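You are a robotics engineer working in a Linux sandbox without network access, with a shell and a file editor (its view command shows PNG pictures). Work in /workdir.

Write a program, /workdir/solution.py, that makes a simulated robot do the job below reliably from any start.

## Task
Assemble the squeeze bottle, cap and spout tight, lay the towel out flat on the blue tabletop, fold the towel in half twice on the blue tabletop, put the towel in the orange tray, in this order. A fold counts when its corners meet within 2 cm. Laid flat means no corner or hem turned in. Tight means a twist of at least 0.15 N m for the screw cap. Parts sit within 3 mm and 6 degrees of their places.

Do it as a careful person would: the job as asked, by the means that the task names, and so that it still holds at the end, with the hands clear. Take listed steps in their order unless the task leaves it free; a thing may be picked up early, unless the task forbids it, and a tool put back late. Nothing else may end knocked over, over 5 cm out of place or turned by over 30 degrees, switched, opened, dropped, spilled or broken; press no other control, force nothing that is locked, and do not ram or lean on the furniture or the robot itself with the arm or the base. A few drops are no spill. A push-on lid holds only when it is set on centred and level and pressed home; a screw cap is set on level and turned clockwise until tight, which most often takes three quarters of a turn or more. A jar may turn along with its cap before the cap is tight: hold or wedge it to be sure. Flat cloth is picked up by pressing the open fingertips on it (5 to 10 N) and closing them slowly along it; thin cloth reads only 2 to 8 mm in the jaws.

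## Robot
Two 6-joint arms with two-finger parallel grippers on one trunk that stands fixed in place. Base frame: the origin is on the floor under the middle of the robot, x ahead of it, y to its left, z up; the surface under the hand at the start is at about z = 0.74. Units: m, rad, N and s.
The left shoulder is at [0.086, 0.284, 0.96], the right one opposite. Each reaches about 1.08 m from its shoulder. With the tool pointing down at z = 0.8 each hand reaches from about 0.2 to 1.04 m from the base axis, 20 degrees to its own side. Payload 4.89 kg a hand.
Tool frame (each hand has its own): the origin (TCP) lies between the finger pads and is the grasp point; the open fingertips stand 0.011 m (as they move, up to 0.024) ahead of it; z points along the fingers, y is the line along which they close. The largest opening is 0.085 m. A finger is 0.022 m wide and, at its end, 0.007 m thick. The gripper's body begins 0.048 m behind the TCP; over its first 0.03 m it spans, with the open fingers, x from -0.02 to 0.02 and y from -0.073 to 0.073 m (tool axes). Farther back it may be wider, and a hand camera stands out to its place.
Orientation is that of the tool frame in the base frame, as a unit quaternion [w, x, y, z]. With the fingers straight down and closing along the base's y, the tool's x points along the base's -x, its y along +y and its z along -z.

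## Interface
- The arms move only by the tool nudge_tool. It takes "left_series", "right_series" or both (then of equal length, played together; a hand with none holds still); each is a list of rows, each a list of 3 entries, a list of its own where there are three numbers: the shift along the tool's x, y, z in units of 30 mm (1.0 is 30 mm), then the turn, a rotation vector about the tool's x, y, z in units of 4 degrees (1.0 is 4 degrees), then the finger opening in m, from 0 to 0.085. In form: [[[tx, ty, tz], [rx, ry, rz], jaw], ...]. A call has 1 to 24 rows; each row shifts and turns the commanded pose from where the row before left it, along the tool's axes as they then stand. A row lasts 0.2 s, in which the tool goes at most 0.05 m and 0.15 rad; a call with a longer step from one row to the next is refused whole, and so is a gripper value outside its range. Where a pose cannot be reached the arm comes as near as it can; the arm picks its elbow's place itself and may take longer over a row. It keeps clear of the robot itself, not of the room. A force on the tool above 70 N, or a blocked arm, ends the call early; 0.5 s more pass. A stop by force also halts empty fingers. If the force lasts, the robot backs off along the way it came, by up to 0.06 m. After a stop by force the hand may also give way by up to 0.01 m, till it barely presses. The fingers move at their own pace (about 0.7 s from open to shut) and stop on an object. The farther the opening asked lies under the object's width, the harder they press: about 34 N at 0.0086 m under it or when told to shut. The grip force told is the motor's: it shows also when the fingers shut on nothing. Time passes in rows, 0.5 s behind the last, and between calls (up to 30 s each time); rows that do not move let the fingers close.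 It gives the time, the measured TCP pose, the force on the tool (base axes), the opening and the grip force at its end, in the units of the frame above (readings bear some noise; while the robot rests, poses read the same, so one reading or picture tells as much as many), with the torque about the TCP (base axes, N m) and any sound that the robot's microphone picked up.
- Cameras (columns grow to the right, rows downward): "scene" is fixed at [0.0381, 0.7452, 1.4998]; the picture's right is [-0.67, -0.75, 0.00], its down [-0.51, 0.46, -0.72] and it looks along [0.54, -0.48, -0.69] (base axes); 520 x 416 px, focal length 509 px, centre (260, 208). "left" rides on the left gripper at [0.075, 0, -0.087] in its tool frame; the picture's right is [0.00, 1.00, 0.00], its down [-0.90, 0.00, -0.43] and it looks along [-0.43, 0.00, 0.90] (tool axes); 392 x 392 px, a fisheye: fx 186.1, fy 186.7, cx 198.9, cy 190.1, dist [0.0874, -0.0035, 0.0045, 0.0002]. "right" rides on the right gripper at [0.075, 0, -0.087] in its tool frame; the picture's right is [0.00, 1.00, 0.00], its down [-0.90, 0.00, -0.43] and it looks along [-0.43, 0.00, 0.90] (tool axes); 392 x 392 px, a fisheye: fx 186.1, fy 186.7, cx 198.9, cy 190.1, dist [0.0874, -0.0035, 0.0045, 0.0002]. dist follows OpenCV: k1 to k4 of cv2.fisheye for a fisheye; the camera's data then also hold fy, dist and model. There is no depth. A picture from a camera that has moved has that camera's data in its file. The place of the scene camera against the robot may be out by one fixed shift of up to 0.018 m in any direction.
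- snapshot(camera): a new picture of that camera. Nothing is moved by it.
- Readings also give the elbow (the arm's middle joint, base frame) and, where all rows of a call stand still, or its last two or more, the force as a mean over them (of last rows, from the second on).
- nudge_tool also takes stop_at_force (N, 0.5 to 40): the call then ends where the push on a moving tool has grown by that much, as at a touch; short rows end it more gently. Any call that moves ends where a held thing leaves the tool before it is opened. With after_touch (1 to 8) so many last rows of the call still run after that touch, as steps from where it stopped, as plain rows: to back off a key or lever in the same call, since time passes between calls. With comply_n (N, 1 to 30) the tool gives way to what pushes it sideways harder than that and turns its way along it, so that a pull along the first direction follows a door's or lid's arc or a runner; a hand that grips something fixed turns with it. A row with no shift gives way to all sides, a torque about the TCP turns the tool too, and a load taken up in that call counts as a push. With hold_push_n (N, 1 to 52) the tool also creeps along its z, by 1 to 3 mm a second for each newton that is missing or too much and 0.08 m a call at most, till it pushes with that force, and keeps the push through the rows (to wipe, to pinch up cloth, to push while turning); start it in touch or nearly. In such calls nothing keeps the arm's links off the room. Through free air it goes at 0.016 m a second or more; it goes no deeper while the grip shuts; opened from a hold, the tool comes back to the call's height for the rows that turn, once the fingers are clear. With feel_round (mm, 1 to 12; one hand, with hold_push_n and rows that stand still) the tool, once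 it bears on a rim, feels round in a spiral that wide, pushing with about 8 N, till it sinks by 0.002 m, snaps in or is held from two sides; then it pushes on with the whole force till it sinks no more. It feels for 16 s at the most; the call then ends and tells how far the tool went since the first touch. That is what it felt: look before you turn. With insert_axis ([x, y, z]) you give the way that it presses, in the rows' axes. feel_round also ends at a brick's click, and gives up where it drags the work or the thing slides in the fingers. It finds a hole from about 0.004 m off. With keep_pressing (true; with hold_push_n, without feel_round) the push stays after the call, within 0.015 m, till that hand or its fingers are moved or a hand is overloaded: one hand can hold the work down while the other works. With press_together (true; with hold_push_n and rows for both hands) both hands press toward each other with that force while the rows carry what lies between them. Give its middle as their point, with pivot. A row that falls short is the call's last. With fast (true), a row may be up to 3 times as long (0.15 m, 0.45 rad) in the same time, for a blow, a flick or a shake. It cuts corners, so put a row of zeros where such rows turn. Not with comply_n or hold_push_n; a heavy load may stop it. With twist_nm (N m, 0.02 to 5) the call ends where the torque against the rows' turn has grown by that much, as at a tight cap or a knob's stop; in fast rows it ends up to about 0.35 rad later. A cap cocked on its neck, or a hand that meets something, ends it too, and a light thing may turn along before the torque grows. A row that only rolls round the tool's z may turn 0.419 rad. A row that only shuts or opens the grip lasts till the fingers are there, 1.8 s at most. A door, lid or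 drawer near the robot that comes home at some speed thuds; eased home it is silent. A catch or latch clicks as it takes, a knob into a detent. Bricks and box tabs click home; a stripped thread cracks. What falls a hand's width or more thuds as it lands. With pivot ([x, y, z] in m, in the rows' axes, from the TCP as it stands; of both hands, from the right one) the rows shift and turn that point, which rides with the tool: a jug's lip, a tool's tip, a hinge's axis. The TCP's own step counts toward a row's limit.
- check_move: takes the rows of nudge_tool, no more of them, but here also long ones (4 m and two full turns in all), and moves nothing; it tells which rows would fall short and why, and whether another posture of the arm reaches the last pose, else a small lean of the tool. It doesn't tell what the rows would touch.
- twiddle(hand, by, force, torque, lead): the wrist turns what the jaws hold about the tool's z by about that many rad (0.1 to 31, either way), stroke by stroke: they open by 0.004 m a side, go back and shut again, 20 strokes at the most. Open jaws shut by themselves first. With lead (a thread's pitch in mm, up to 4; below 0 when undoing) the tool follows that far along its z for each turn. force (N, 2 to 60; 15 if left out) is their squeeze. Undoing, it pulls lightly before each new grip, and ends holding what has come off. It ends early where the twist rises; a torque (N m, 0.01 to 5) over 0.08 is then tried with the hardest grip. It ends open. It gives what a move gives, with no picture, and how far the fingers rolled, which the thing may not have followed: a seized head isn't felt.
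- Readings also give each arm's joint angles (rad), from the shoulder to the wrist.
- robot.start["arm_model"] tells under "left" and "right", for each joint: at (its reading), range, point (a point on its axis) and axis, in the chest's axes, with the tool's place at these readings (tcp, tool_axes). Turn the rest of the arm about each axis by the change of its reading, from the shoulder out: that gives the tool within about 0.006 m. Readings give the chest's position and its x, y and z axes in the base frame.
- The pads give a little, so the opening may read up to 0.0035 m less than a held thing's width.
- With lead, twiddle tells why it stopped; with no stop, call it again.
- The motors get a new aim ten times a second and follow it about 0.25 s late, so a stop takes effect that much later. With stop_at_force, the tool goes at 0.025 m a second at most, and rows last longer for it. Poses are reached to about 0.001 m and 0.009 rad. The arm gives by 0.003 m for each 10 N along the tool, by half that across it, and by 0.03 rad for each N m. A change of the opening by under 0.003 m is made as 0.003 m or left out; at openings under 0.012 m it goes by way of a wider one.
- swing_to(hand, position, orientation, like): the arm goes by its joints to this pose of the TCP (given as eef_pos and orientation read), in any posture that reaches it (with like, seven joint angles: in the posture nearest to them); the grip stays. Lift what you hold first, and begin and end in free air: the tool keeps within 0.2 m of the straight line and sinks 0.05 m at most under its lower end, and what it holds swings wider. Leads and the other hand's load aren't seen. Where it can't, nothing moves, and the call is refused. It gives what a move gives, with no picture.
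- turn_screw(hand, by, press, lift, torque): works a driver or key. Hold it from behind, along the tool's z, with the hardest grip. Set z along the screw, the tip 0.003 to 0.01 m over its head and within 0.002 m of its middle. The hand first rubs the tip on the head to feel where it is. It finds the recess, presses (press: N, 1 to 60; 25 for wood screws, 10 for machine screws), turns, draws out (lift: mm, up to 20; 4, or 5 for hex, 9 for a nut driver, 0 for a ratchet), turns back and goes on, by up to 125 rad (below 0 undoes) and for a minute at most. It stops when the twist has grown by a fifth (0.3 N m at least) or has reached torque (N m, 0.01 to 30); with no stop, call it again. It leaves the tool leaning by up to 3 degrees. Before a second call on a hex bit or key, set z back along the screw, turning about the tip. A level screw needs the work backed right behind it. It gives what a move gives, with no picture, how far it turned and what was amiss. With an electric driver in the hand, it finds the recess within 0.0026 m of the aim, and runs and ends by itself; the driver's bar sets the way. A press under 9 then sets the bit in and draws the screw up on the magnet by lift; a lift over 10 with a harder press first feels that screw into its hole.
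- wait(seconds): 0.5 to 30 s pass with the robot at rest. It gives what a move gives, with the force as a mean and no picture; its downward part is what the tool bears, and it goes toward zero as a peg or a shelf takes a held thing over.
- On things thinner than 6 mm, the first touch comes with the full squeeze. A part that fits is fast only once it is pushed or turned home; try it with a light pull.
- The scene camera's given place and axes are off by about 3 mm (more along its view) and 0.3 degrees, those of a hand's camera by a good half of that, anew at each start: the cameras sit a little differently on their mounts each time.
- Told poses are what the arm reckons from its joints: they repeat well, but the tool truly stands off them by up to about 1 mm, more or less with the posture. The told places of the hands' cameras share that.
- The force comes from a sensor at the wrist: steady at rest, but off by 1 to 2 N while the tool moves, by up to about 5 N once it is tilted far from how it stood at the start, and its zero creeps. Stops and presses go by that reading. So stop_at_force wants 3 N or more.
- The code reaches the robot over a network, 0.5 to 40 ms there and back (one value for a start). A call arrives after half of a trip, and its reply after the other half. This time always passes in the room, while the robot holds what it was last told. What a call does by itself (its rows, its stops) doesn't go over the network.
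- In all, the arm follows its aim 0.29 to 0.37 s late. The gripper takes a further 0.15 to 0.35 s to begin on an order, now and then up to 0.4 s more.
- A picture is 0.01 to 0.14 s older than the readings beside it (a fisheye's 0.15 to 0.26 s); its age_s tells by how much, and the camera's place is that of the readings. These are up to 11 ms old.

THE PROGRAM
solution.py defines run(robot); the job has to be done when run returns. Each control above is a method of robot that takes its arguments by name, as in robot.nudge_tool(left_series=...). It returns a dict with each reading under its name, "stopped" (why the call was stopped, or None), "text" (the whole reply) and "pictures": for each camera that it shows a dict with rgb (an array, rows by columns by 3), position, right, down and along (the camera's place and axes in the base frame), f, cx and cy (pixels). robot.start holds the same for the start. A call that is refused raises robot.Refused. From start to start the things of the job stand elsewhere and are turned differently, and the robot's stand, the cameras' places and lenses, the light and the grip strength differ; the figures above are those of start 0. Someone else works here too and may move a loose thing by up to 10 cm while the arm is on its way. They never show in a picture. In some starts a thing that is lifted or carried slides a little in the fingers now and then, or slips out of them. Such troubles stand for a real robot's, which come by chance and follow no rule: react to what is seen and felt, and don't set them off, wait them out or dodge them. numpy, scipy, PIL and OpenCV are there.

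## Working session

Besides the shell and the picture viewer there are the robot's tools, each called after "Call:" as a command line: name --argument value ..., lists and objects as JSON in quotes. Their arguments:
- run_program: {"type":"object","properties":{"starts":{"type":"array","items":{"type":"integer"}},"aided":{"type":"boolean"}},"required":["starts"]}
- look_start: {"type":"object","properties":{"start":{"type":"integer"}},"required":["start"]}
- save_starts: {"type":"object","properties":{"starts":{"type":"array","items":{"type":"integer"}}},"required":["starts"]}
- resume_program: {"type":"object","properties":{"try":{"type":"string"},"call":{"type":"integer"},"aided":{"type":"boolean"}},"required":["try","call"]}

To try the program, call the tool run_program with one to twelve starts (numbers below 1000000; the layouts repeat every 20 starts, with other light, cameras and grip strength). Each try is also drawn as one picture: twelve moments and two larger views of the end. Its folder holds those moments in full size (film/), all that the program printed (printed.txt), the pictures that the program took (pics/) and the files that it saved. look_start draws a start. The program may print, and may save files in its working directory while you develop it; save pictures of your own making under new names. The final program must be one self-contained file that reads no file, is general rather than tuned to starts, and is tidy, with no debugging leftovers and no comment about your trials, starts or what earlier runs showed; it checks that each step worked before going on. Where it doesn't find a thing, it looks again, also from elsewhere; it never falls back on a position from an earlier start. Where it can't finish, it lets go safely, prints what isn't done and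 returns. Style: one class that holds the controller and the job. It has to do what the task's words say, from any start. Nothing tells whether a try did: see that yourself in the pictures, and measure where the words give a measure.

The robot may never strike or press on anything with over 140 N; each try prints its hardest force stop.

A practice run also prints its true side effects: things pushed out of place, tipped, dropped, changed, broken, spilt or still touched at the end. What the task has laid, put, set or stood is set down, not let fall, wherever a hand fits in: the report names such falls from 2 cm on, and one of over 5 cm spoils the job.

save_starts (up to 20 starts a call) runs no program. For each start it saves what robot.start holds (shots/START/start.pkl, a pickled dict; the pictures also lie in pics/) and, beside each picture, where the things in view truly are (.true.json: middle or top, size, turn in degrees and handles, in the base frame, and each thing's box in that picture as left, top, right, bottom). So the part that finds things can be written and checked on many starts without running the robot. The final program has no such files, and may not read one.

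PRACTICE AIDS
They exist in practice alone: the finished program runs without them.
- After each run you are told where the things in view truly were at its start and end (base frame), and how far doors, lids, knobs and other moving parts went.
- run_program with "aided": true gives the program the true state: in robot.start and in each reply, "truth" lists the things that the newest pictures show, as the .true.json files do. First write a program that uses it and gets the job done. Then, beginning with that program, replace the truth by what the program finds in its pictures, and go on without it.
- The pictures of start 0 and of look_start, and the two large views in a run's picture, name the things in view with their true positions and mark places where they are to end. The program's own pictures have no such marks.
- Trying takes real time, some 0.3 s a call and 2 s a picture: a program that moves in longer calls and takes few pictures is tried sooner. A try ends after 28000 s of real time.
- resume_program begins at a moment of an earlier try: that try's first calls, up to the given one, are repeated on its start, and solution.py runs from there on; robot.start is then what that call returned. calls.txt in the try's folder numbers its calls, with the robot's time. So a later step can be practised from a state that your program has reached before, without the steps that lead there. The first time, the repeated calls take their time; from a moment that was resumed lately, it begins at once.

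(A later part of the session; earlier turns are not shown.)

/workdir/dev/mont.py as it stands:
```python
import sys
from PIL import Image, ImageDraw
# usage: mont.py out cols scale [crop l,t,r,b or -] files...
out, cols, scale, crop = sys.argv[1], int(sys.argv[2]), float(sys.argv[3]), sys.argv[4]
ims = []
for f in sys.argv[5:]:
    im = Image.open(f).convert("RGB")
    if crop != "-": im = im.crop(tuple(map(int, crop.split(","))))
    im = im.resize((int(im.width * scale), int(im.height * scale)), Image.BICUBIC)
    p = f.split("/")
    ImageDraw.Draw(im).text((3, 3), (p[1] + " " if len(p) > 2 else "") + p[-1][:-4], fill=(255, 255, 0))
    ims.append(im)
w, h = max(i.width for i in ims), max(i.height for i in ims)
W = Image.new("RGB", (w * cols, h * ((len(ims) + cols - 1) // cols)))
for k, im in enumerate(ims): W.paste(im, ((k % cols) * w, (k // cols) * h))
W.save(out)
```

```bash
cd /workdir; cat src/e_towel.py
```

```text
    # ---- seeing the towel ----

    def look_down(self, centre):
        """A picture from high above a place, taken with the nearer hand while the other is parked."""
        hand, other = ("right", "left") if centre[1] < self.lane() + 0.15 else ("left", "right")
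        self.rise(TABLE + 0.17)
        self.move({hand: (within_reach(hand, at(centre, TABLE + 0.28) + [0.075, 0, 0]), down(), OPEN), other: self.parked(other)}, rest=1)
        return self.picture(hand)

    def see_towel(self, centre):
        """The towel's shape as seen from above a place, or None if it isn't near there."""
        view = plan_view(self.look_down(centre), centre, 0.40, 0.001)
        depth = view.xy[..., 0] - self.edge
        pale = view.seen & (depth > 0.003) & (depth < 0.45) & (view.warm > 0.19) & (view.green < 0.5) & ~grown(view.orange, 4)
        tray = behind(view, self.places["tray"])
        pale &= ~tray | hull(opened(tray & pale & (view.warm < 0.6) & (view.light > 0), 5))
        if "holder" in self.places:
            pale &= ~behind(view, self.places["holder"])
        mask = filled(blob(opened(pale, 4), opened(view.red, 5) & ~grown(view.orange, 15)))
        return measure_towel(view, mask) if mask.sum() > 5000 else None

    def find_towel(self, expected):
        """See the towel from above its middle, wherever it lies."""
        for centre in (expected, self.in_lane(0.18), self.places["tray"].middle, self.in_lane(0.18) + 0.3 * LEFT):
            towel = self.see_towel(centre)
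            if towel is not None and (abs(towel.middle - centre) > [0.13, 0.1]).any():
                towel = self.see_towel(towel.middle)
            if towel is not None:
                return towel
        raise Failed("the towel is not in sight")

    def folds_in(self, towel):
        """0 for a towel that lies flat, 1 and 2 for one that is neatly folded so often, else None."""
        if towel.fill < 0.93 or towel.blunt > 0.02 or towel.rim[:, 0].min() < self.edge + 0.012:
            return None
        if towel.depth > TOWEL_SHORT - 0.006 and hem_lies_out(towel, -1) and hem_lies_out(towel, 1):
            return 0
        if abs(towel.depth - TOWEL_SHORT / 2 - 0.004) < 0.009 and hem_lies_out(towel, -1):
            return 1
        if abs(towel.depth - TOWEL_LONG / 2 - 0.009) < 0.012 and abs(towel.breadth - TOWEL_SHORT / 2 - 0.006) < 0.013:
            return 2
        return None

    def note(self, *a):
        pass

    # ---- handling cloth ----

    def pair(self, middle, left, half, height, pitch=0.0):
        """A station with the hands side by side along left, shutting across it, the fingertips at that height.

        The cameras stand outward, hands that are close together lean apart, and pitch swings the fingertips back.
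        """
        lean = np.clip(2.3 * (0.12 - half), 0.0, 0.25)
        axes = {h: leaned(leaned(down(heading(-SIDE[h] * left)), -SIDE[h] * left, lean), across(left), pitch) for h in HANDS}
        return {h: (at(middle + SIDE[h] * half * left, TABLE + height) - TIPS * r[:, 2], r) for h, r in axes.items()}

    def between(self, right, left):
        """A station with the fingertips on the table at two spots."""
        return self.pair((left + right) / 2, unit(left - right), norm(left - right) / 2, 0.0)

    def in_lane(self, depth):
        return np.array([self.edge + depth, self.lane()])

    def half_span(self):
        tips = [self.pos(h) + TIPS * self.axes(h)[:, 2] for h in HANDS]
        return norm(tips[0] - tips[1]) / 2

    def press(self, station, opening):
        """Bring the fingertips down on the cloth at a station that has them on the table."""
        self.move({h: (at(p, max(self.pos(h)[2], TABLE + 0.1)), r, opening) for h, (p, r) in station.items()},
                  {h: (p + 0.025 * UP,) for h, (p, r) in station.items()}, rest=1, within=0.002)
        self.move({h: (p + 0.004 * UP, r) for h, (p, r) in station.items()}, step=0.005, stop_at_force=5)

    def pinch(self, station, opening, push, least=0.001):
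        """Press the open fingers on the cloth and shut them along it: narrow and light for the top layer, wide for two.

        A hand that catches too little smooths it back and tries harder.
        """
        self.press(station, opening)
        hands, jaws = list(station), [opening] * 5
        for harder in (0, 4, 8):
            jaws += [*np.arange(jaws[-1], 0.001, -0.005), 0, 0, 0]
            for part in (jaws[:-16], jaws[-16:]) if len(jaws) > 24 else (jaws,):
                self.play({h: [[[0, 0, 0], [0, 0, 0], float(w)] for w in part] for h in hands}, hold_push_n=push + harder)
            self.note("pinched", [self.width(h) for h in station])
            hands = [h for h in station if self.width(h) < least]
            if not hands:
                return
            opening += 0.005
            jaws = [*np.arange(0.015, opening, 0.005), opening, opening, opening]
        raise Failed("the towel is not in the fingers")

    def scoop(self, hand, spot, inward):
        """Pin all layers at a spot with one finger, and sweep their edge against it with the other, which is tilted down to the table."""
        opening, axes = 0.042, leaned(down(heading(across(inward))), inward, 0.17)
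        self.press({hand: (at(spot - inward * opening / 2, TABLE + 0.002) - TIPS * axes[:, 2], axes)}, opening)
        sense = np.sign(axes[:2, 1] @ inward)
        gaps = [*[opening] * 4, *np.repeat(np.arange(opening, 0.0115, -0.005), 2), 0.005, 0.005, 0.005]
        self.play({hand: [[[0, float(sense * (old - new) / 2 / 0.03), 0], [0, 0, 0], float(new if new > 0.01 else 0.0)]
                          for old, new in zip([opening] + gaps, gaps)]}, hold_push_n=8)
        self.note("scooped", self.width(hand))
        self.go(hand, self.pos(hand) + 0.02 * UP + at(0.01 * inward, 0), step=0.01, rest=2)
        self.note("lifted", self.width(hand))
        self.expect_cloth([hand], 0.0035)

    def expect_cloth(self, hands, least=0.001):
        if any(self.width(h) < least for h in hands):
            raise Failed("the towel is not in the fingers")

    def let_go(self, hands, outward, opening=0.045):
        """Open the fingers away from the cloth's body and lift them off."""
        start = {h: self.pos(h) for h in hands}
        self.move(*[{h: (start[h] + at(outward, 0) * w / 2, None, w) for h in hands} for w in (0.014, 0.024, 0.034, opening)], rest=3)
        self.move({h: (self.pos(h) + 0.08 * UP,) for h in hands}, step=0.02)

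    def lay(self, half, path, step=0.014):
        """Lay down what hangs from both hands along a path of (depth, aside, height, pitch) in the lane."""
        stations = [self.pair(self.in_lane(depth) + aside * LEFT, LEFT, half, height, pitch) for depth, aside, height, pitch in path]
        self.move(stations[0], step=0.025, rest=4)
        self.expect_cloth(HANDS)
        self.move(*stations[1:], step=step)
        self.let_go(HANDS, (np.sign(path[-1][0] - path[0][0]), 0), 0.03 if path[-1][3] else 0.045)

    def set_down(self):
        """Put whatever cloth is held up down in the lane and open the hands."""
        holding = [h for h in HANDS if 0.001 < self.width(h) < 0.02 and self.pos(h)[2] > TABLE + 0.06]
        idle = [h for h in HANDS if h not in holding]
        if idle:
            self.move({h: (None, None, max(0.05, self.jaw[h])) for h in idle}, rest=1, within=1)
            self.rise(TABLE + 0.17, idle)
        if len(holding) == 2:
            half = self.half_span()
            self.move(self.pair(self.in_lane(0.10), LEFT, half, 0.2), self.pair(self.in_lane(0.28), LEFT, half, 0.012), step=0.02)
        elif holding:
            hand, side = holding[0], SIDE[holding[0]] * LEFT
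            self.move({idle[0]: self.parked(idle[0]), hand: (within_reach(hand, at(self.pos(hand), TABLE + 0.33)),)}, step=0.03)
            self.move({hand: (at(self.in_lane(0.2) - 0.08 * side, TABLE + 0.33), down(heading(-side)))},
                      {hand: (at(self.in_lane(0.2) + 0.19 * side, TABLE + TIPS + 0.012),)}, step=0.02)
        if holding:
            self.let_go(holding, (0, 0))

    # ---- laying the towel out ----

    def spread(self, towel):
        """One step toward a towel that lies flat in the lane."""
        in_tray = inside(self.places["tray"], towel.view.xy[towel.mask]).mean()
        far = max(towel.corners[1, s][0] for s in (-1, 1)) - self.edge
        if in_tray > 0.03 or abs(towel.rim[:, 1] - self.lane()).max() > 0.34:
            return self.fetch(towel)
        if hem_lies_out(towel, 1) and towel.spread > 0.72 and far < TOWEL_SHORT - 0.015:
            return self.slide(towel)
        end, loose = -self.held_end, None
        pieces = [p for p in stripe_pieces(towel) if min(p.right[0], p.left[0]) > self.edge + 0.03 and self.misses < 2]
        whole = sorted((p for p in pieces if p.length > TOWEL_LONG - 0.016), key=lambda p: p.end != end)
        if whole or (pieces and self.slack < -0.015):
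            piece = (whole or pieces)[0]
            end, station = piece.end, self.between(piece.right, piece.left)
        else:
            loose = self.doubled if self.short_passes > 1 else None
            station = self.choose_spots(towel, end, loose)
        if station is None:
            return self.fetch(towel)
        self.note("hang", end, bool(whole), loose)
        half = self.hang(station, 0.35 if loose else 0.30)
        self.slack, self.passes = TOWEL_LONG / 2 - INSET - half, self.passes + 1
        self.note("slack", self.slack)
        if loose:
            self.last_loose, self.short_passes = loose, 0
            path = sideways_path(end, SIDE[loose], self.slack)
        else:
            self.short_passes = self.short_passes + 1 if self.slack > 0.012 and towel.spread > 0.6 else 0
            self.doubled = max(HANDS, key=lambda h: self.width(h) - 0.003 * (h == self.last_loose) - 0.0002 * SIDE[h])
            end *= -1 if self.passes % 7 == 6 else 1
            path = hem_path(end, overhang=bool(whole) and towel.spread > 0.75)
        self.held_end = end
        self.lay(min(half, TOWEL_LONG / 2 - INSET + 0.005), path, step=0.02)

    def fetch(self, towel):
        """Bring a towel that lies astray into the lane with one hand."""
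        inmost = cv2.distanceTransform(towel.mask.astype(np.uint8), cv2.DIST_L2, 5) * towel.view.cell
        points = towel.view.xy[inmost >= min(0.03, inmost.max())]
        spot = points[np.linalg.norm(points - self.in_lane(0.2), axis=1).argmin()]
        hand = "left" if spot[1] > self.lane() else "right"
        self.move({h: self.parked(h) for h in HANDS})
        self.pinch({hand: (at(spot, TABLE + TIPS), down())}, 0.035, 3)
        self.shift(hand, 0.1 * UP)
        self.set_down()

    def choose_spots(self, towel, end, loose):
        """A station on two spots toward the near (-1) or far (1) end, clear of the corners and well inside the loose side."""
        view = towel.view
        usable = view.xy[..., 0] > self.edge + 0.04
        stripes, body = towel.stripes & ~grown(~view.red, 9), ~grown(~towel.mask, 51 + 10 * ((self.passes + self.misses) % 3))
        for area, ahead in ((stripes, end), (body, end), (body, 0), (towel.mask, 0))[self.misses % 4 > 1:]:
            points = view.xy[area & usable]
            if not len(points):
                continue
            ways = {"right": (ahead, -0.8 - 0.4 * np.sin(2.0 * (self.passes + self.misses))), "left": (0.6 * ahead, 1.0)}
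            ends = {h: farthest(points, ways[h]) for h in HANDS}
            span = norm(ends["left"] - ends["right"])
            insets = {h: np.clip(span - 0.22, 0.025, 0.11) if h == loose else np.clip((span - 0.14) / 2, 0.005, 0.025) for h in HANDS}
            points = points[np.all([np.linalg.norm(points - ends[h], axis=1) > insets[h] for h in HANDS], axis=0)]
            if not len(points):
                continue
            spots = {h: farthest(points, ways[h], 0.01) for h in HANDS}
            apart = spots["left"] - spots["right"]
            if apart[1] < 0.115:
                continue
            station = self.between(spots["right"], spots["left"])
            for h in HANDS if area is stripes else ():
                along = fit_line(view.xy[towel.stripes & (np.linalg.norm(view.xy - spots[h], axis=-1) < 0.028)])[1]
                limit = min(0.8, 6 * (norm(apart) - 0.115))
                twist = np.clip(wrap(2 * (heading(along) - heading(apart))) / 2, -limit, limit)
                station[h] = station[h][0], turned(UP, twist) @ station[h][1]
            return station
        return None

    def hang(self, station, height):
        """Lift the towel by two spots and pull them taut. Half the distance between them."""
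        self.misses += 1
        self.pinch(station, 0.035, 3)
        self.misses = 0
        middle = self.in_lane(0.2)
        self.move({h: (self.pos(h) + 0.05 * UP,) for h in HANDS}, self.pair(middle, LEFT, self.half_span() - 0.005, height), step=0.03, rest=1)
        self.move(self.pair(middle, LEFT, TOWEL_LONG / 2 + 0.01, height), step=0.003, stop_at_force=3)
        return self.half_span() - 0.002

    def slide(self, towel):
        """Press shut fingers on the far corners and draw the towel away from the edge, which unrolls what trails."""
        c = towel.corners
        along = unit(c[1, 1] - c[1, -1])
        station = self.between(*[c[1, s] + 0.03 * across(along) - s * 0.016 * along for s in (-1, 1)])
        half = norm(station["left"][0] - station["right"][0]) / 2 + 0.002
        goal = self.pair(self.in_lane(TOWEL_SHORT + 0.008), LEFT, half, 0.0)
        self.note("slide")
        self.press(station, 0.0)
        self.play({h: [[[0, 0, 0], [0, 0, 0], 0.0]] * 4 for h in HANDS}, hold_push_n=4)
        ways = {h: self.axes(h).T @ at(goal[h][0] - station[h][0], 0) for h in HANDS}
        count = int(np.clip(max(map(norm, ways.values())) / 0.006, 1, 24))
        self.play({h: [[(ways[h] / count / 0.03).tolist(), [0, 0, 0], 0.0]] * count for h in HANDS}, hold_push_n=4)
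        self.move({h: (self.pos(h) + 0.05 * UP,) for h in HANDS}, step=0.02)

    # ---- folding and stowing ----

    def fold_lengthwise(self, towel):
        """Lift the towel along its middle so that the halves hang together, and lay them down."""
        c = towel.corners
        right, left = ((c[-1, s] + c[1, s]) / 2 for s in (-1, 1))
        middle, along, half = (left + right) / 2, unit(left - right), norm(left - right) / 2 - 0.012
        self.passes = 0
        self.pinch(self.pair(middle, along, half, 0.0), 0.04, 7)
        length = TOWEL_SHORT / 2 - 0.018
        self.move(self.pair(middle, along, half, length + 0.03), step=0.015)
        self.lay(half + 0.001, trailing_path(0.03, 0.225, length))

    def fold_across(self, towel):
        """Lift the strip across its middle, turn it a quarter in the air and draw it onto the table over the front edge.

        The fingers end pitched back, since a sharp bend at their tips would leave the lower half short.
        """
        half, length = 0.059, TOWEL_LONG / 2 - 0.02
        for sense in (1, -1):
            middle = np.mean(list(towel.corners.values()), axis=0) + 0.005 * towel.far + sense * 0.003 * towel.left
            angle = np.pi / 2 - sense * (np.pi / 2 - max(0.02, np.arctan2(sense * towel.far[1], towel.far[0])))
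            lines = [np.array([np.cos(a), np.sin(a)]) for a in np.linspace(angle, np.pi / 2, 7)]
            approach = [self.pair(middle, LEFT, 0.2, 0.15), self.pair(middle, lines[0], 0.1, 0.12)]
            grip = self.pair(middle, lines[0], half, 0.0)
            turn = [self.pair(p, line, half, length + 0.04) for p, line in zip(np.linspace(middle, self.in_lane(0.04), 7), lines)]
            if self.can_reach(*approach, grip, *turn):
                break
        self.note("sense", sense)
        self.move(*approach)
        try:
            self.pinch(grip, 0.048, 9, least=0.003)
        except Failed:
            self.let_go(HANDS, (0, 0))
            self.move(*approach[::-1])
            raise
        self.move(*turn, step=0.015, turn=0.08)
        self.lay(half, [(-0.07, 0, length + 0.04, 0), (-0.07, 0, 0.10, 0), (0.03, 0, 0.09, 0.1), (0.15, 0, 0.045, 0.5), (0.245, 0, 0.016, 0.62)])

    def put_in_tray(self, towel):
        """Take the folded towel by the middle of its last crease and draw it over the table's edge and the rim into the tray."""
        hand, tray, c = "right", self.places["tray"], towel.corners
        inward = across(unit(c[1, 1] - c[1, -1]))
        spot = (c[1, 1] + c[1, -1]) / 2 + 0.028 * inward
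        self.scoop(hand, spot, inward)
        axes = down(heading(across(-tray.axis)))
        edge = min(-0.18, (self.edge - tray.middle[0]) / tray.axis[0])
        path = [(edge - 0.07, 0.25), (edge - 0.07, 0.08), (edge + 0.02, 0.045), (-0.175, 0.085), (-0.13, 0.085), (-0.07, 0.05), (0.06, 0.04), (0.083, 0.018)]
        stations = [{hand: (at(tray.middle + along * tray.axis, TABLE + TIPS + height), axes)} for along, height in path]
        self.move({hand: (at(spot + 0.10 * inward, TABLE + TIPS + 0.185),)}, {hand: (at(spot + 0.12 * inward, TABLE + TIPS + 0.25),)},
                  stations[0], step=0.018, rest=3)
        self.expect_cloth([hand])
        self.move(*stations[1:], step=0.012)
        self.let_go([hand], tray.axis, 0.04)

    def do_towel(self):
        """Look, take the step that the towel is ready for, and look again; start over where a fold is not neat."""
        reached, expected = None, self.in_lane(0.22)
        for attempt in range(45):
            towel = self.find_towel(expected)
            folds, expected = self.folds_in(towel), self.in_lane(0.18)
            if folds and (reached is None or folds > reached + 1):
                folds = None
            reached = folds
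            self.note("folds", folds, towel.depth, towel.breadth, towel.fill, towel.blunt)
            self.done[1:] = [folds is not None, folds == 2, folds == 2 and bool(inside(self.places["tray"], towel.rim).all())]
            if all(self.done[1:]):
                return
            try:
                if folds is None:
                    self.spread(towel)
                elif folds == 0:
                    self.fold_lengthwise(towel)
                elif folds == 1:
                    self.fold_across(towel)
                else:
                    self.locate_tray()
                    self.put_in_tray(towel)
                    expected = self.places["tray"].middle
            except Failed as error:
                self.note("mishap", error)
                self.set_down()
        raise Failed("the towel does not come right")
```

```bash
cd /workdir; cat dev/mk.sh dev/over.py dev/bt.py dev/tw.py dev/y8.py dev/x7.py dev/tsum.sh dev/sum.sh
```

```text
#!/bin/bash
# mk.sh x1 -> solution.py = src/*.py + dev/over.py + dev/bt.py + dev/x1.py
cd /workdir; cat src/[a-f]_*.py dev/over.py dev/bt.py dev/tw.py dev/$1.py > solution.py; python3 -m py_compile solution.py; date +%H:%M:%S


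import pickle, sys, time, traceback
LOG = open("log.txt", "w")
NAMES = {"bottle": "squeeze bottle", "tube": "dip tube", "cap": "screw cap", "spout": "spout", "seated tube": "dip tube", "tight cap": "screw cap"}


def log(*a):
    print(*[np.round(x, 4).tolist() if isinstance(x, (np.ndarray, float)) else x for x in a], file=LOG, flush=True)


class Dev(Job):
    n = 0
    truth = {}
    calls = 0
    last = {}

    def call(self, name, **a):
        r = super().call(name, **a)
        self.calls += 1
        for t in r.get("truth") or []:
            self.truth[t["name"]] = t
        if name not in ("snapshot", "check_move"):
            extra = [l for l in r["text"].split("\n") if not l.startswith(("left_", "right_", "time", "chest", "left joints", "right joints", "truth", "stops so"))]
            print(self.calls, name, "t=%.1f" % r["time"], {k: v for k, v in a.items() if "series" not in k},
                  *["| %s %s F%s T%s w%.4f" % (h[0], r[h + "_eef_pos"], r[h + "_force"], r[h + "_wrist_torque"], r[h + "_grip_width"]) for h in HANDS if h + "_series" in a or a.get("hand") == h or name == "wait"],
                  extra, file=open("trace.txt", "a"))
            for l in extra:
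                if l.startswith("heard"): log("  ", self.calls, l)
        return r

    def picture(self, hand):
        pic = super().picture(hand)
        pickle.dump(dict(pic=pic, truth=dict(self.truth), hand=hand, pos=self.pos(hand), axes=self.axes(hand), edge=self.edge), open("p%03d.pkl" % self.calls, "wb"))
        for n in ("squeeze bottle", "dip tube", "screw cap", "spout", "dip tube holder"):
            t = self.truth.get(n)
            if t:
                c = np.array(t["centre"]); old = self.last.get(n)
                if old is not None and (norm(c - old[0]) > 0.0018 or abs(t["tilt"] - old[1]) > 1):
                    rel = self.axes("left").T @ (c - self.pos("left"))
                    log("     ", self.calls, n, c, "tilt", t["tilt"], *(("inhand", (rel * 1000).round(1)) if norm(rel) < 0.09 and self.width("left") < 0.04 else ()))
                    old = None
                if old is None: self.last[n] = (c, t["tilt"])
        return pic

    def locate(self, name, *a, **k):
        p = super().locate(name, *a, **k)
        t = self.truth.get(NAMES[name])
        if t:
            c = np.array(t["centre"][:2]); y = np.radians(t["yaw"])
            if name == "spout": c = c - 0.0085 * np.array([np.cos(y), np.sin(y)])
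            log(" locate", self.calls, name, "err", ((p - c) * 1000).round(1), round(np.degrees(self.nozzle - y)) if name == "spout" else "")
        return p

    def survey(self, *a, **k):
        super().survey(*a, **k)
        log(" survey", self.calls, "edge", self.edge, "tray", self.places["tray"].middle, {k: np.round(v, 3).tolist() for k, v in self.leads.items()})
        cv2.imwrite("things%03d.png" % self.calls, self.map.things.astype(np.uint8) * 255)

    def calibrate(self, *a):
        super().calibrate(*a)
        log(" mount", self.mount["left"] * 1000)

    def draw(self, view, name, pts=(), rim=None, text="", crop=None, corners=True):
        o = view.rgb[..., ::-1].copy()
        px = lambda p: (int((view.xy[0, 0, 1] - p[1]) / view.cell), int((view.xy[0, 0, 0] - p[0]) / view.cell))
        if rim is not None:
            for p in rim[::4]: o[px(p)[1], px(p)[0]] = (0, 255, 255)
        for p in pts: cv2.drawMarker(o, px(p), (255, 0, 0), cv2.MARKER_CROSS, 12, 1)
        if "towel" in self.truth and corners:
            for p in self.truth["towel"]["own_corners"]: cv2.circle(o, px(p), 4, (0, 200, 0), 1)
        if crop: o = o[crop[0]:-crop[0], crop[1]:-crop[1]].copy()
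        cv2.putText(o, text, (130, 14), 0, 0.45, (0, 255, 255))
        cv2.imwrite(name + ".png", o)


def helpers(j, h="left"):
    last = {}
    def tell(tag):
        pic = j.picture(h)
        cv2.imwrite("s%03d_%s.png" % (j.calls, tag), pic["rgb"][..., ::-1])
        log(tag, j.calls, "pos", j.pos(h), "w", j.width(h), "F", j.force(h), "T", j.now["left_wrist_torque"], "q6", j.now["left_joint angles"][-1], j.now.get("stopped") or "")
        for n in ("squeeze bottle", "dip tube", "screw cap", "spout", "dip tube holder"):
            t = j.truth.get(n)
            if t:
                d = [v for k, v in t.items() if k not in ("name", "box", "size")]
                if last.get(n) != d: log("     ", n, d)
                last[n] = d
    def exact(p, R, jaw=None):
        j.go(h, p, R, jaw, rest=2)
        if norm(j.pos(h) - p) > 0.0004: j.go(h, p, R, rest=2)
    return tell, exact


class Tw(Dev):
    def setup(self):
        T = {t["name"]: t for t in self.robot.start["truth"]}
        self.truth.update(T)
        if "blue tabletop" not in T or "tray" not in T:
            self.call("snapshot", camera="scene")
            T = self.truth
        tx, ty, _ = T["blue tabletop"]["top"]
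        self.edge = tx - 0.36
        self.places["tray"] = SimpleNamespace(middle=np.array([tx - .11, ty - .365]), axis=np.array([1., 0]), length=.3, width=.225, height=.035)
        if "dip tube holder" in T:
            t = T["dip tube holder"]; y = np.radians(t["yaw"])
            self.places["holder"] = SimpleNamespace(middle=np.array(t["centre"][:2]), axis=np.array([np.cos(y), np.sin(y)]), length=.084, width=.052, height=.05)

    def note(self, *a):
        log("  ", self.calls, *a)

    def see_towel(self, *a, **k):
        t = super().see_towel(*a, **k)
        if t:
            tr = self.truth.get("towel")
            c = t.corners
            text = ""
            if tr:
                own = np.array(tr["own_corners"])
                gaps = [round(norm(own[i] - own[k]) * 1000) for i in range(4) for k in range(i) if norm(own[i] - own[k]) < .1]
                text = "%s %s %s" % (tr.get("lies_open"), tr.get("top_z"), gaps)
                log("see", self.calls, "t", round(self.now["time"]), text, ((own - own.mean(0)) * 1000).round().astype(int).tolist() if len(gaps) == 6 else own[:, 2])
            self.draw(t.view, "m%03d" % self.calls, c.values(), None, text, (195, 110))
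        return t

    def shot(self, tag=""):
        pic = self.call("snapshot", camera="scene")["pictures"]["scene"]
        cv2.imwrite("s%03d%s.png" % (self.calls, tag), pic["rgb"][..., ::-1])


def guarded(j, f):
    try:
        f()
    except Exception:
        log('EXC', traceback.format_exc().split(chr(10))[-2], [f.name + ':%d' % f.lineno for f in traceback.extract_tb(sys.exc_info()[2])]); j.shot()


def peek(j, hand, spot, toward, tag, dist=0.07):
    R = leaned(down(heading(toward)), toward, np.radians(35))
    p = at(spot, TABLE + 0.06) - at(toward, 0) * dist
    j.move({hand: (at(p, TABLE + 0.15), R, OPEN)}, {hand: (p,)}, rest=1)
    pic = j.picture(hand)
    cv2.imwrite("k%03d%s.png" % (j.calls, tag), pic["rgb"][..., ::-1])
    log(" peek", tag, j.calls, j.now["time"], j.truth["towel"]["own_corners"], j.truth["towel"]["top_z"])


class Stop(Exception):
    pass


class T2(Tw):
    cap = 430
    def find_towel(self, expected):
        t = super().find_towel(expected)
        if self.now["time"] - self.robot.start["time"] > self.cap: raise Stop("cap")
        return t

    def fold_across(self, towel):
        super().fold_across(towel)
        self.cap = min(self.cap, self.now["time"] + 20)

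    def lay(self, half, path, **k):
        if False:
            log("  reach", self.can_reach(*[self.pair(self.in_lane(d), LEFT, half, h, p) for d, a, h, p in path]))
        super().lay(half, path, **k)


def run(robot):
    j = T2(robot); j.setup()
    def f():
        j.do_towel()
        log("END", j.now["time"])
    guarded(j, f)


def run(robot):
    j = Dev(robot)
    try:
        j.survey()
        for step in (j.place_bottle, j.fit_tube, j.fit_cap, j.fit_spout, j.free_bottle):
            log(step.__name__, j.calls, j.now["time"])
            step()
        j.picture("left")
        log("END", [(n, j.truth[n]["centre"], j.truth[n]["tilt"]) for n in ("squeeze bottle", "screw cap", "spout")])
    except Exception:
        log('EXC', traceback.format_exc().split(chr(10))[-2], [f.name + ':%d' % f.lineno for f in traceback.extract_tb(sys.exc_info()[2])]); j.picture("left")
#!/bin/bash
for d in runs/$1_start*; do echo "== ${d##*start}"; grep -vE '^ *(locate|mount|survey)' $d/log.txt | sed -E 's/np.float64//g; s/\[0\.[67][0-9]*, 0\.[67][0-9]*, 0\.[67][0-9]*, 0\.[67][0-9]*\]//; s/^ +[0-9]* ?//; s/folds None.*/-/; s/0\.00([0-9]+)/.\1/g; s/pinched /p/; s/ None//; s/\[.guarded.*//; s/ \[\] */ /' | tr '\n' ';' | sed 's/;see /\n/g' | cut -c1-230; echo; done
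#!/bin/bash
for d in runs/$1_start*; do echo "== ${d##*start}: $(grep -E 'inhand|EXC|heard|survey|END' $d/log.txt | tail -n +2 | sed -E 's/\[0\.[0-9]+, -?0\.[0-9]+, 0\.[0-9]+\] tilt/t/; s/ +/ /g; s/dip tube/tube/; s/screw cap/cap/; s/inhand //; s/^END.*/END/; s/(survey [0-9]+).*/\1/' | grep -v ', 7[345]\.[0-9]\]' | cut -c1-150 | tr '\n' ';')"; done
```

```bash
cd /workdir; ls runs/044_start1 | head -80; sh dev/tsum.sh 044 | cut -c1-220 | tail -70
```

```text
calls.txt
film
film.png
log.txt
m002.png
m015.png
m030.png
m043.png
m051.png
m064.png
m081.png
m097.png
p002.pkl
p015.pkl
p030.pkl
p043.pkl
p051.pkl
p064.pkl
p081.pkl
p083.pkl
p097.pkl
pics
printed.txt
s098.png
solution.py
trace.txt
== 0
see 2 t 2 0.28 0.804 [71, 67] ;-;hang -1 False;p[.23, .31];slack 0.0297
15 t 41 0.7 0.781 ;-;hang 1 False;p[.23, .2];slack 0.0239
28 t 81 0.89 0.768 ;-;hang -1 True;p[.23, .23];slack -.07
43 t 122 0.84 0.751 ;-;slide
51 t 141 1.0 0.748 ;folds 0 0.3236 0.445 0.9768 .88;p[.23, .23]
62 t 175 0.51 0.755 [6, 9] ;folds 1 0.1664 0.4565 0.9545 0.013;sense 1;p[.35, .74]
78 t 226 0.27 0.756 [7, 5, 4, 5, 8, 4] [[2, -2, -2], [-2, 4, -1], [0, 1, 1], [0, -3, 2]];folds 2 0.2305 0.1662 0.9693 .94;scooped .59;lifted .39
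94 t 272 0.25 0.76 [6, 6, 2, 8, 4, 1] [[3, -3, -2], [0, 2, -1], [-1, 1, 1], [-2, 1, 2]];EXC <run_path>.Stop: cap ;

== 1
see 2 t 2 0.26 0.809 [93, 30] ;-;hang -1 False;p[0.0, .41];p[.64, .41];slack 0.0741
15 t 50 0.66 0.769 ;-;hang 1 False;p[.32, .29];slack .08
30 t 95 0.89 0.764 ;-;hang -1 True;p[.23, .23];slack .02
43 t 140 0.85 0.746 ;-;slide
51 t 158 1.0 0.745 ;folds 0 0.3218 0.447 0.9817 .81;p[.23, .23]
64 t 193 0.5 0.755 [8, 8] ;folds 1 0.1656 0.456 0.9631 0.0108;sense 1;p[.35, .41]
81 t 241 0.26 0.755 [5, 4, 4, 5, 7, 3] [[1, -2, -2], [-1, 4, -1], [0, 1, 1], [-1, -3, 2]];folds 2 0.231 0.1661 0.9658 0.0107;scooped .43;lifted .41
97 t 288 0.26 0.772 [5, 10, 6, 32, 27, 25] [[0, -11, -3], [1, -6, -1], [-2, -4, 4], [0, 21, 2]];EXC <run_path>.Stop: cap ;

== 11
see 2 t 2 0.23 0.806 [89, 81] ;-;hang -1 False;p[.6, .36];slack 0.0694
14 t 47 0.55 0.782 ;-;hang 1 False;p[.24, .24];slack 0.0111
27 t 86 0.89 0.769 ;-;hang -1 True;p[.29, .29];slack .03
42 t 132 0.86 0.746 ;-;slide
52 t 153 1.0 0.747 ;folds 0 0.323 0.446 0.9754 .89;p[.24, .24]
65 t 191 0.51 0.756 [9, 6] ;folds 1 0.1659 0.456 0.9515 0.013;sense 1;p[.36, .43]
81 t 237 0.26 0.756 [5, 8, 3, 7, 2, 4] [[4, -3, -2], [-1, 0, 0], [-2, 3, 1], [-2, -1, 2]];folds 2 0.2304 0.1662 0.9731 .95;scooped .48;lifted .43
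97 t 283 0.26 0.759 [5, 10, 5, 12, 7, 2] [[4, -4, -3], [1, -2, 0], [-2, 3, 1], [-3, 4, 2]];EXC <run_path>.Stop: cap ;

== 16
see 2 t 2 0.27 0.805 [77, 74] ;-;hang -1 False;p[.17, .31];slack 0.06
14 t 44 0.72 0.777 ;-;hang 1 False;p[.19, .29];slack 0.0115
27 t 86 0.94 0.763 ;-;hang -1 True;p[.24, .24];slack .08
40 t 120 0.83 0.747 ;-;slide
48 t 139 0.98 0.746 ;folds 0 0.3197 0.443 0.9828 .88;p[.24, .24]
59 t 177 0.5 0.755 [9, 9] ;folds 1 0.1647 0.4551 0.9585 0.0134;sense 1;p[.36, .31]
76 t 223 0.26 0.759 [12, 8, 9, 6, 13, 6] [[2, -4, -3], [-2, 8, -2], [-3, -1, 3], [2, -4, 3]];folds 2 0.2311 0.1636 0.9734 .94;scooped .65;lifted .41;mishap a pose is out of reach
95 t 276 0.19 0.775 [10, 16, 19, 91, 90, 78] [[-26, 5, 2], [-25, -5, 4], [-11, 8, 6], [63, -6, -13]]
97 t 278 0.19 0.775 [10, 16, 19, 91, 90, 78] [[-26, 5, 2], [-25, -5, 4], [-11, 8, 6], [63, -6, -13]];EXC <run_path>.Stop: cap ;

== 2
see 2 t 2 0.29 0.804 [73] ;-;hang -1 False;p[.23, .29];slack 0.0367
15 t 52 0.86 0.768 ;-;hang 1 True;p[.23, .23];slack -.15
28 t 99 0.89 0.769 ;-;hang -1 True;p[.23, .23];slack -.02
41 t 134 0.84 0.745 ;-;slide
51 t 155 1.0 0.744 ;folds 0 0.3216 0.4471 0.9767 0.0113;p[.32, .23]
62 t 191 0.5 0.754 [7, 4] ;folds 1 0.1661 0.4531 0.952 0.013;sense 1;p[.84, .41]
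78 t 245 0.26 0.762 [11, 6, 9, 6, 8, 4] [[4, -4, -2], [-2, 6, -1], [-3, -3, 0], [1, -1, 2]];folds 2 0.23 0.166 0.9586 0.0119;scooped .43;lifted .41
94 t 292 0.25 0.767 [7, 5, 7, 7, 4, 5] [[2, -3, -2], [1, 4, -1], [-2, -2, 0], [-1, 2, 2]];EXC <run_path>.Stop: cap ;

== 6
see 2 t 2 0.3 0.804 [81, 80] 
4 t 4 0.3 0.804 [81, 80] ;-;hang -1 False;p[.23, .23];slack 0.0547
17 t 46 0.65 0.774 ;-;hang 1 False;p[.23, .21];slack 0.0581
32 t 94 0.72 0.77 ;-;hang -1 False;p[.23, .21];slack 0.0418
46 t 131 0.79 0.77 ;-;hang 1 False right;p[.23, .23];slack 0.0634
59 t 171 0.77 0.774 ;-;hang -1 False;p[.36, .21];slack 0.0149
71 t 220 0.9 0.767 ;-;hang 1 True;p[.23, .23];slack .18
86 t 261 0.82 0.75 ;-;slide
96 t 282 1.0 0.759 ;folds 0 0.3235 0.4502 0.976 0.012;p[.32, .27]
109 t 320 0.5 0.763 [26, 5] ;folds 1 0.1678 0.4581 0.9595 0.0131;sense 1;p[.4, .84]
125 t 374 0.26 0.754 [6, 4, 8, 4, 7, 4] [[-2, -1, -2], [4, -1, -3], [-2, -2, 2], [-1, 3, 1]];folds 2 0.2326 0.1672 0.9732 .82;scooped .44;lifted .4
141 t 420 0.26 0.757 [4, 4, 8, 2, 5, 3] [[-1, 0, -1], [1, 3, -3], [-1, -2, 3], [0, 0, 1]];EXC <run_path>.Stop: cap ;
```

```bash
cd /workdir; python3 dev/mont.py tmp/a.png 3 1 40,0,580,410 runs/044_start0/m094.png runs/044_start1/m097.png runs/044_start2/m094.png runs/044_start6/m141.png runs/044_start11/m097.png runs/044_start6/m109.png; sed -n '/^7[6-9] /,/^9[0-5] /p' runs/044_start16/trace.txt | cut -c1-330
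```

```text
77 nudge_tool t=225.7 {} | l [0.4014, 0.5196, 1.0406] F[0.0, 0.6, -0.3] T[-0.07, -0.04, -0.03] w0.0852 | r [0.6357, -0.3154, 1.0199] F[0.1, 0.1, -0.3] T[-0.01, 0.02, -0.03] w0.0847 []
79 nudge_tool t=230.7 {} | r [0.5729, 0.032, 0.7914] F[-0.6, 0.7, 0.7] T[-0.11, -0.11, 0.02] w0.0420 []
80 nudge_tool t=232.3 {'stop_at_force': 5} | r [0.5724, 0.0317, 0.7695] F[-1.0, 0.7, 0.6] T[-0.1, -0.18, 0.02] w0.0420 []
81 nudge_tool t=237.2 {'hold_push_n': 8} | r [0.5543, 0.0326, 0.7694] F[1.7, 1.0, 8.4] T[-0.11, -0.03, 0.03] w0.0065 []
82 nudge_tool t=238.8 {} | r [0.5434, 0.0315, 0.7857] F[-0.3, 0.7, 0.1] T[-0.1, -0.1, -0.01] w0.0041 []
83 nudge_tool t=244.3 {} | r [0.3491, -0.1122, 1.012] F[-0.3, 0.6, 0.1] T[-0.12, -0.08, 0.01] w0.0041 []
84 nudge_tool t=248.2 {} | r [0.2391, -0.3159, 1.0134] F[0.3, 0.3, -0.5] T[-0.06, 0.06, -0.01] w0.0041 []
85 nudge_tool t=251.6 {} | r [0.2396, -0.3161, 0.8628] F[-0.1, -0.1, -0.3] T[-0.03, 0.0, -0.01] w0.0041 ["right hand out of reach, approached as far as the arm can: row 14 (row 14: the arm would meet the robot's body; short by 0.007 m and 0.0 rad)"]
86 wait t=252.6 {'seconds': 0.5} | l [0.4008, 0.5193, 1.0406] F[0.2, 0.7, 0.0] T[-0.08, 0.02, -0.02] w0.0852 | r [0.2397, -0.3161, 0.8628] F[0.0, -0.1, -0.1] T[-0.02, 0.01, -0.02] w0.0041 []
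87 nudge_tool t=253.7 {} | l [0.4008, 0.5193, 1.0406] F[0.4, 0.8, 0.0] T[-0.09, 0.04, -0.02] w0.0852 []
88 nudge_tool t=255.8 {} | l [0.4, 0.5203, 1.0396] F[0.4, 1.1, 0.0] T[-0.16, 0.02, -0.02] w0.0852 | r [0.2403, -0.3163, 1.0697] F[0.3, -0.3, -0.7] T[0.04, 0.05, -0.03] w0.0041 []
89 nudge_tool t=261.2 {} | r [0.4691, 0.0511, 1.0696] F[-0.3, -0.2, -0.8] T[0.02, -0.04, -0.07] w0.0036 []
90 nudge_tool t=266.7 {} | r [0.5115, -0.1599, 0.7767] F[0.4, 0.7, 2.6] T[-0.01, 0.05, -0.06] w0.0036 []
```

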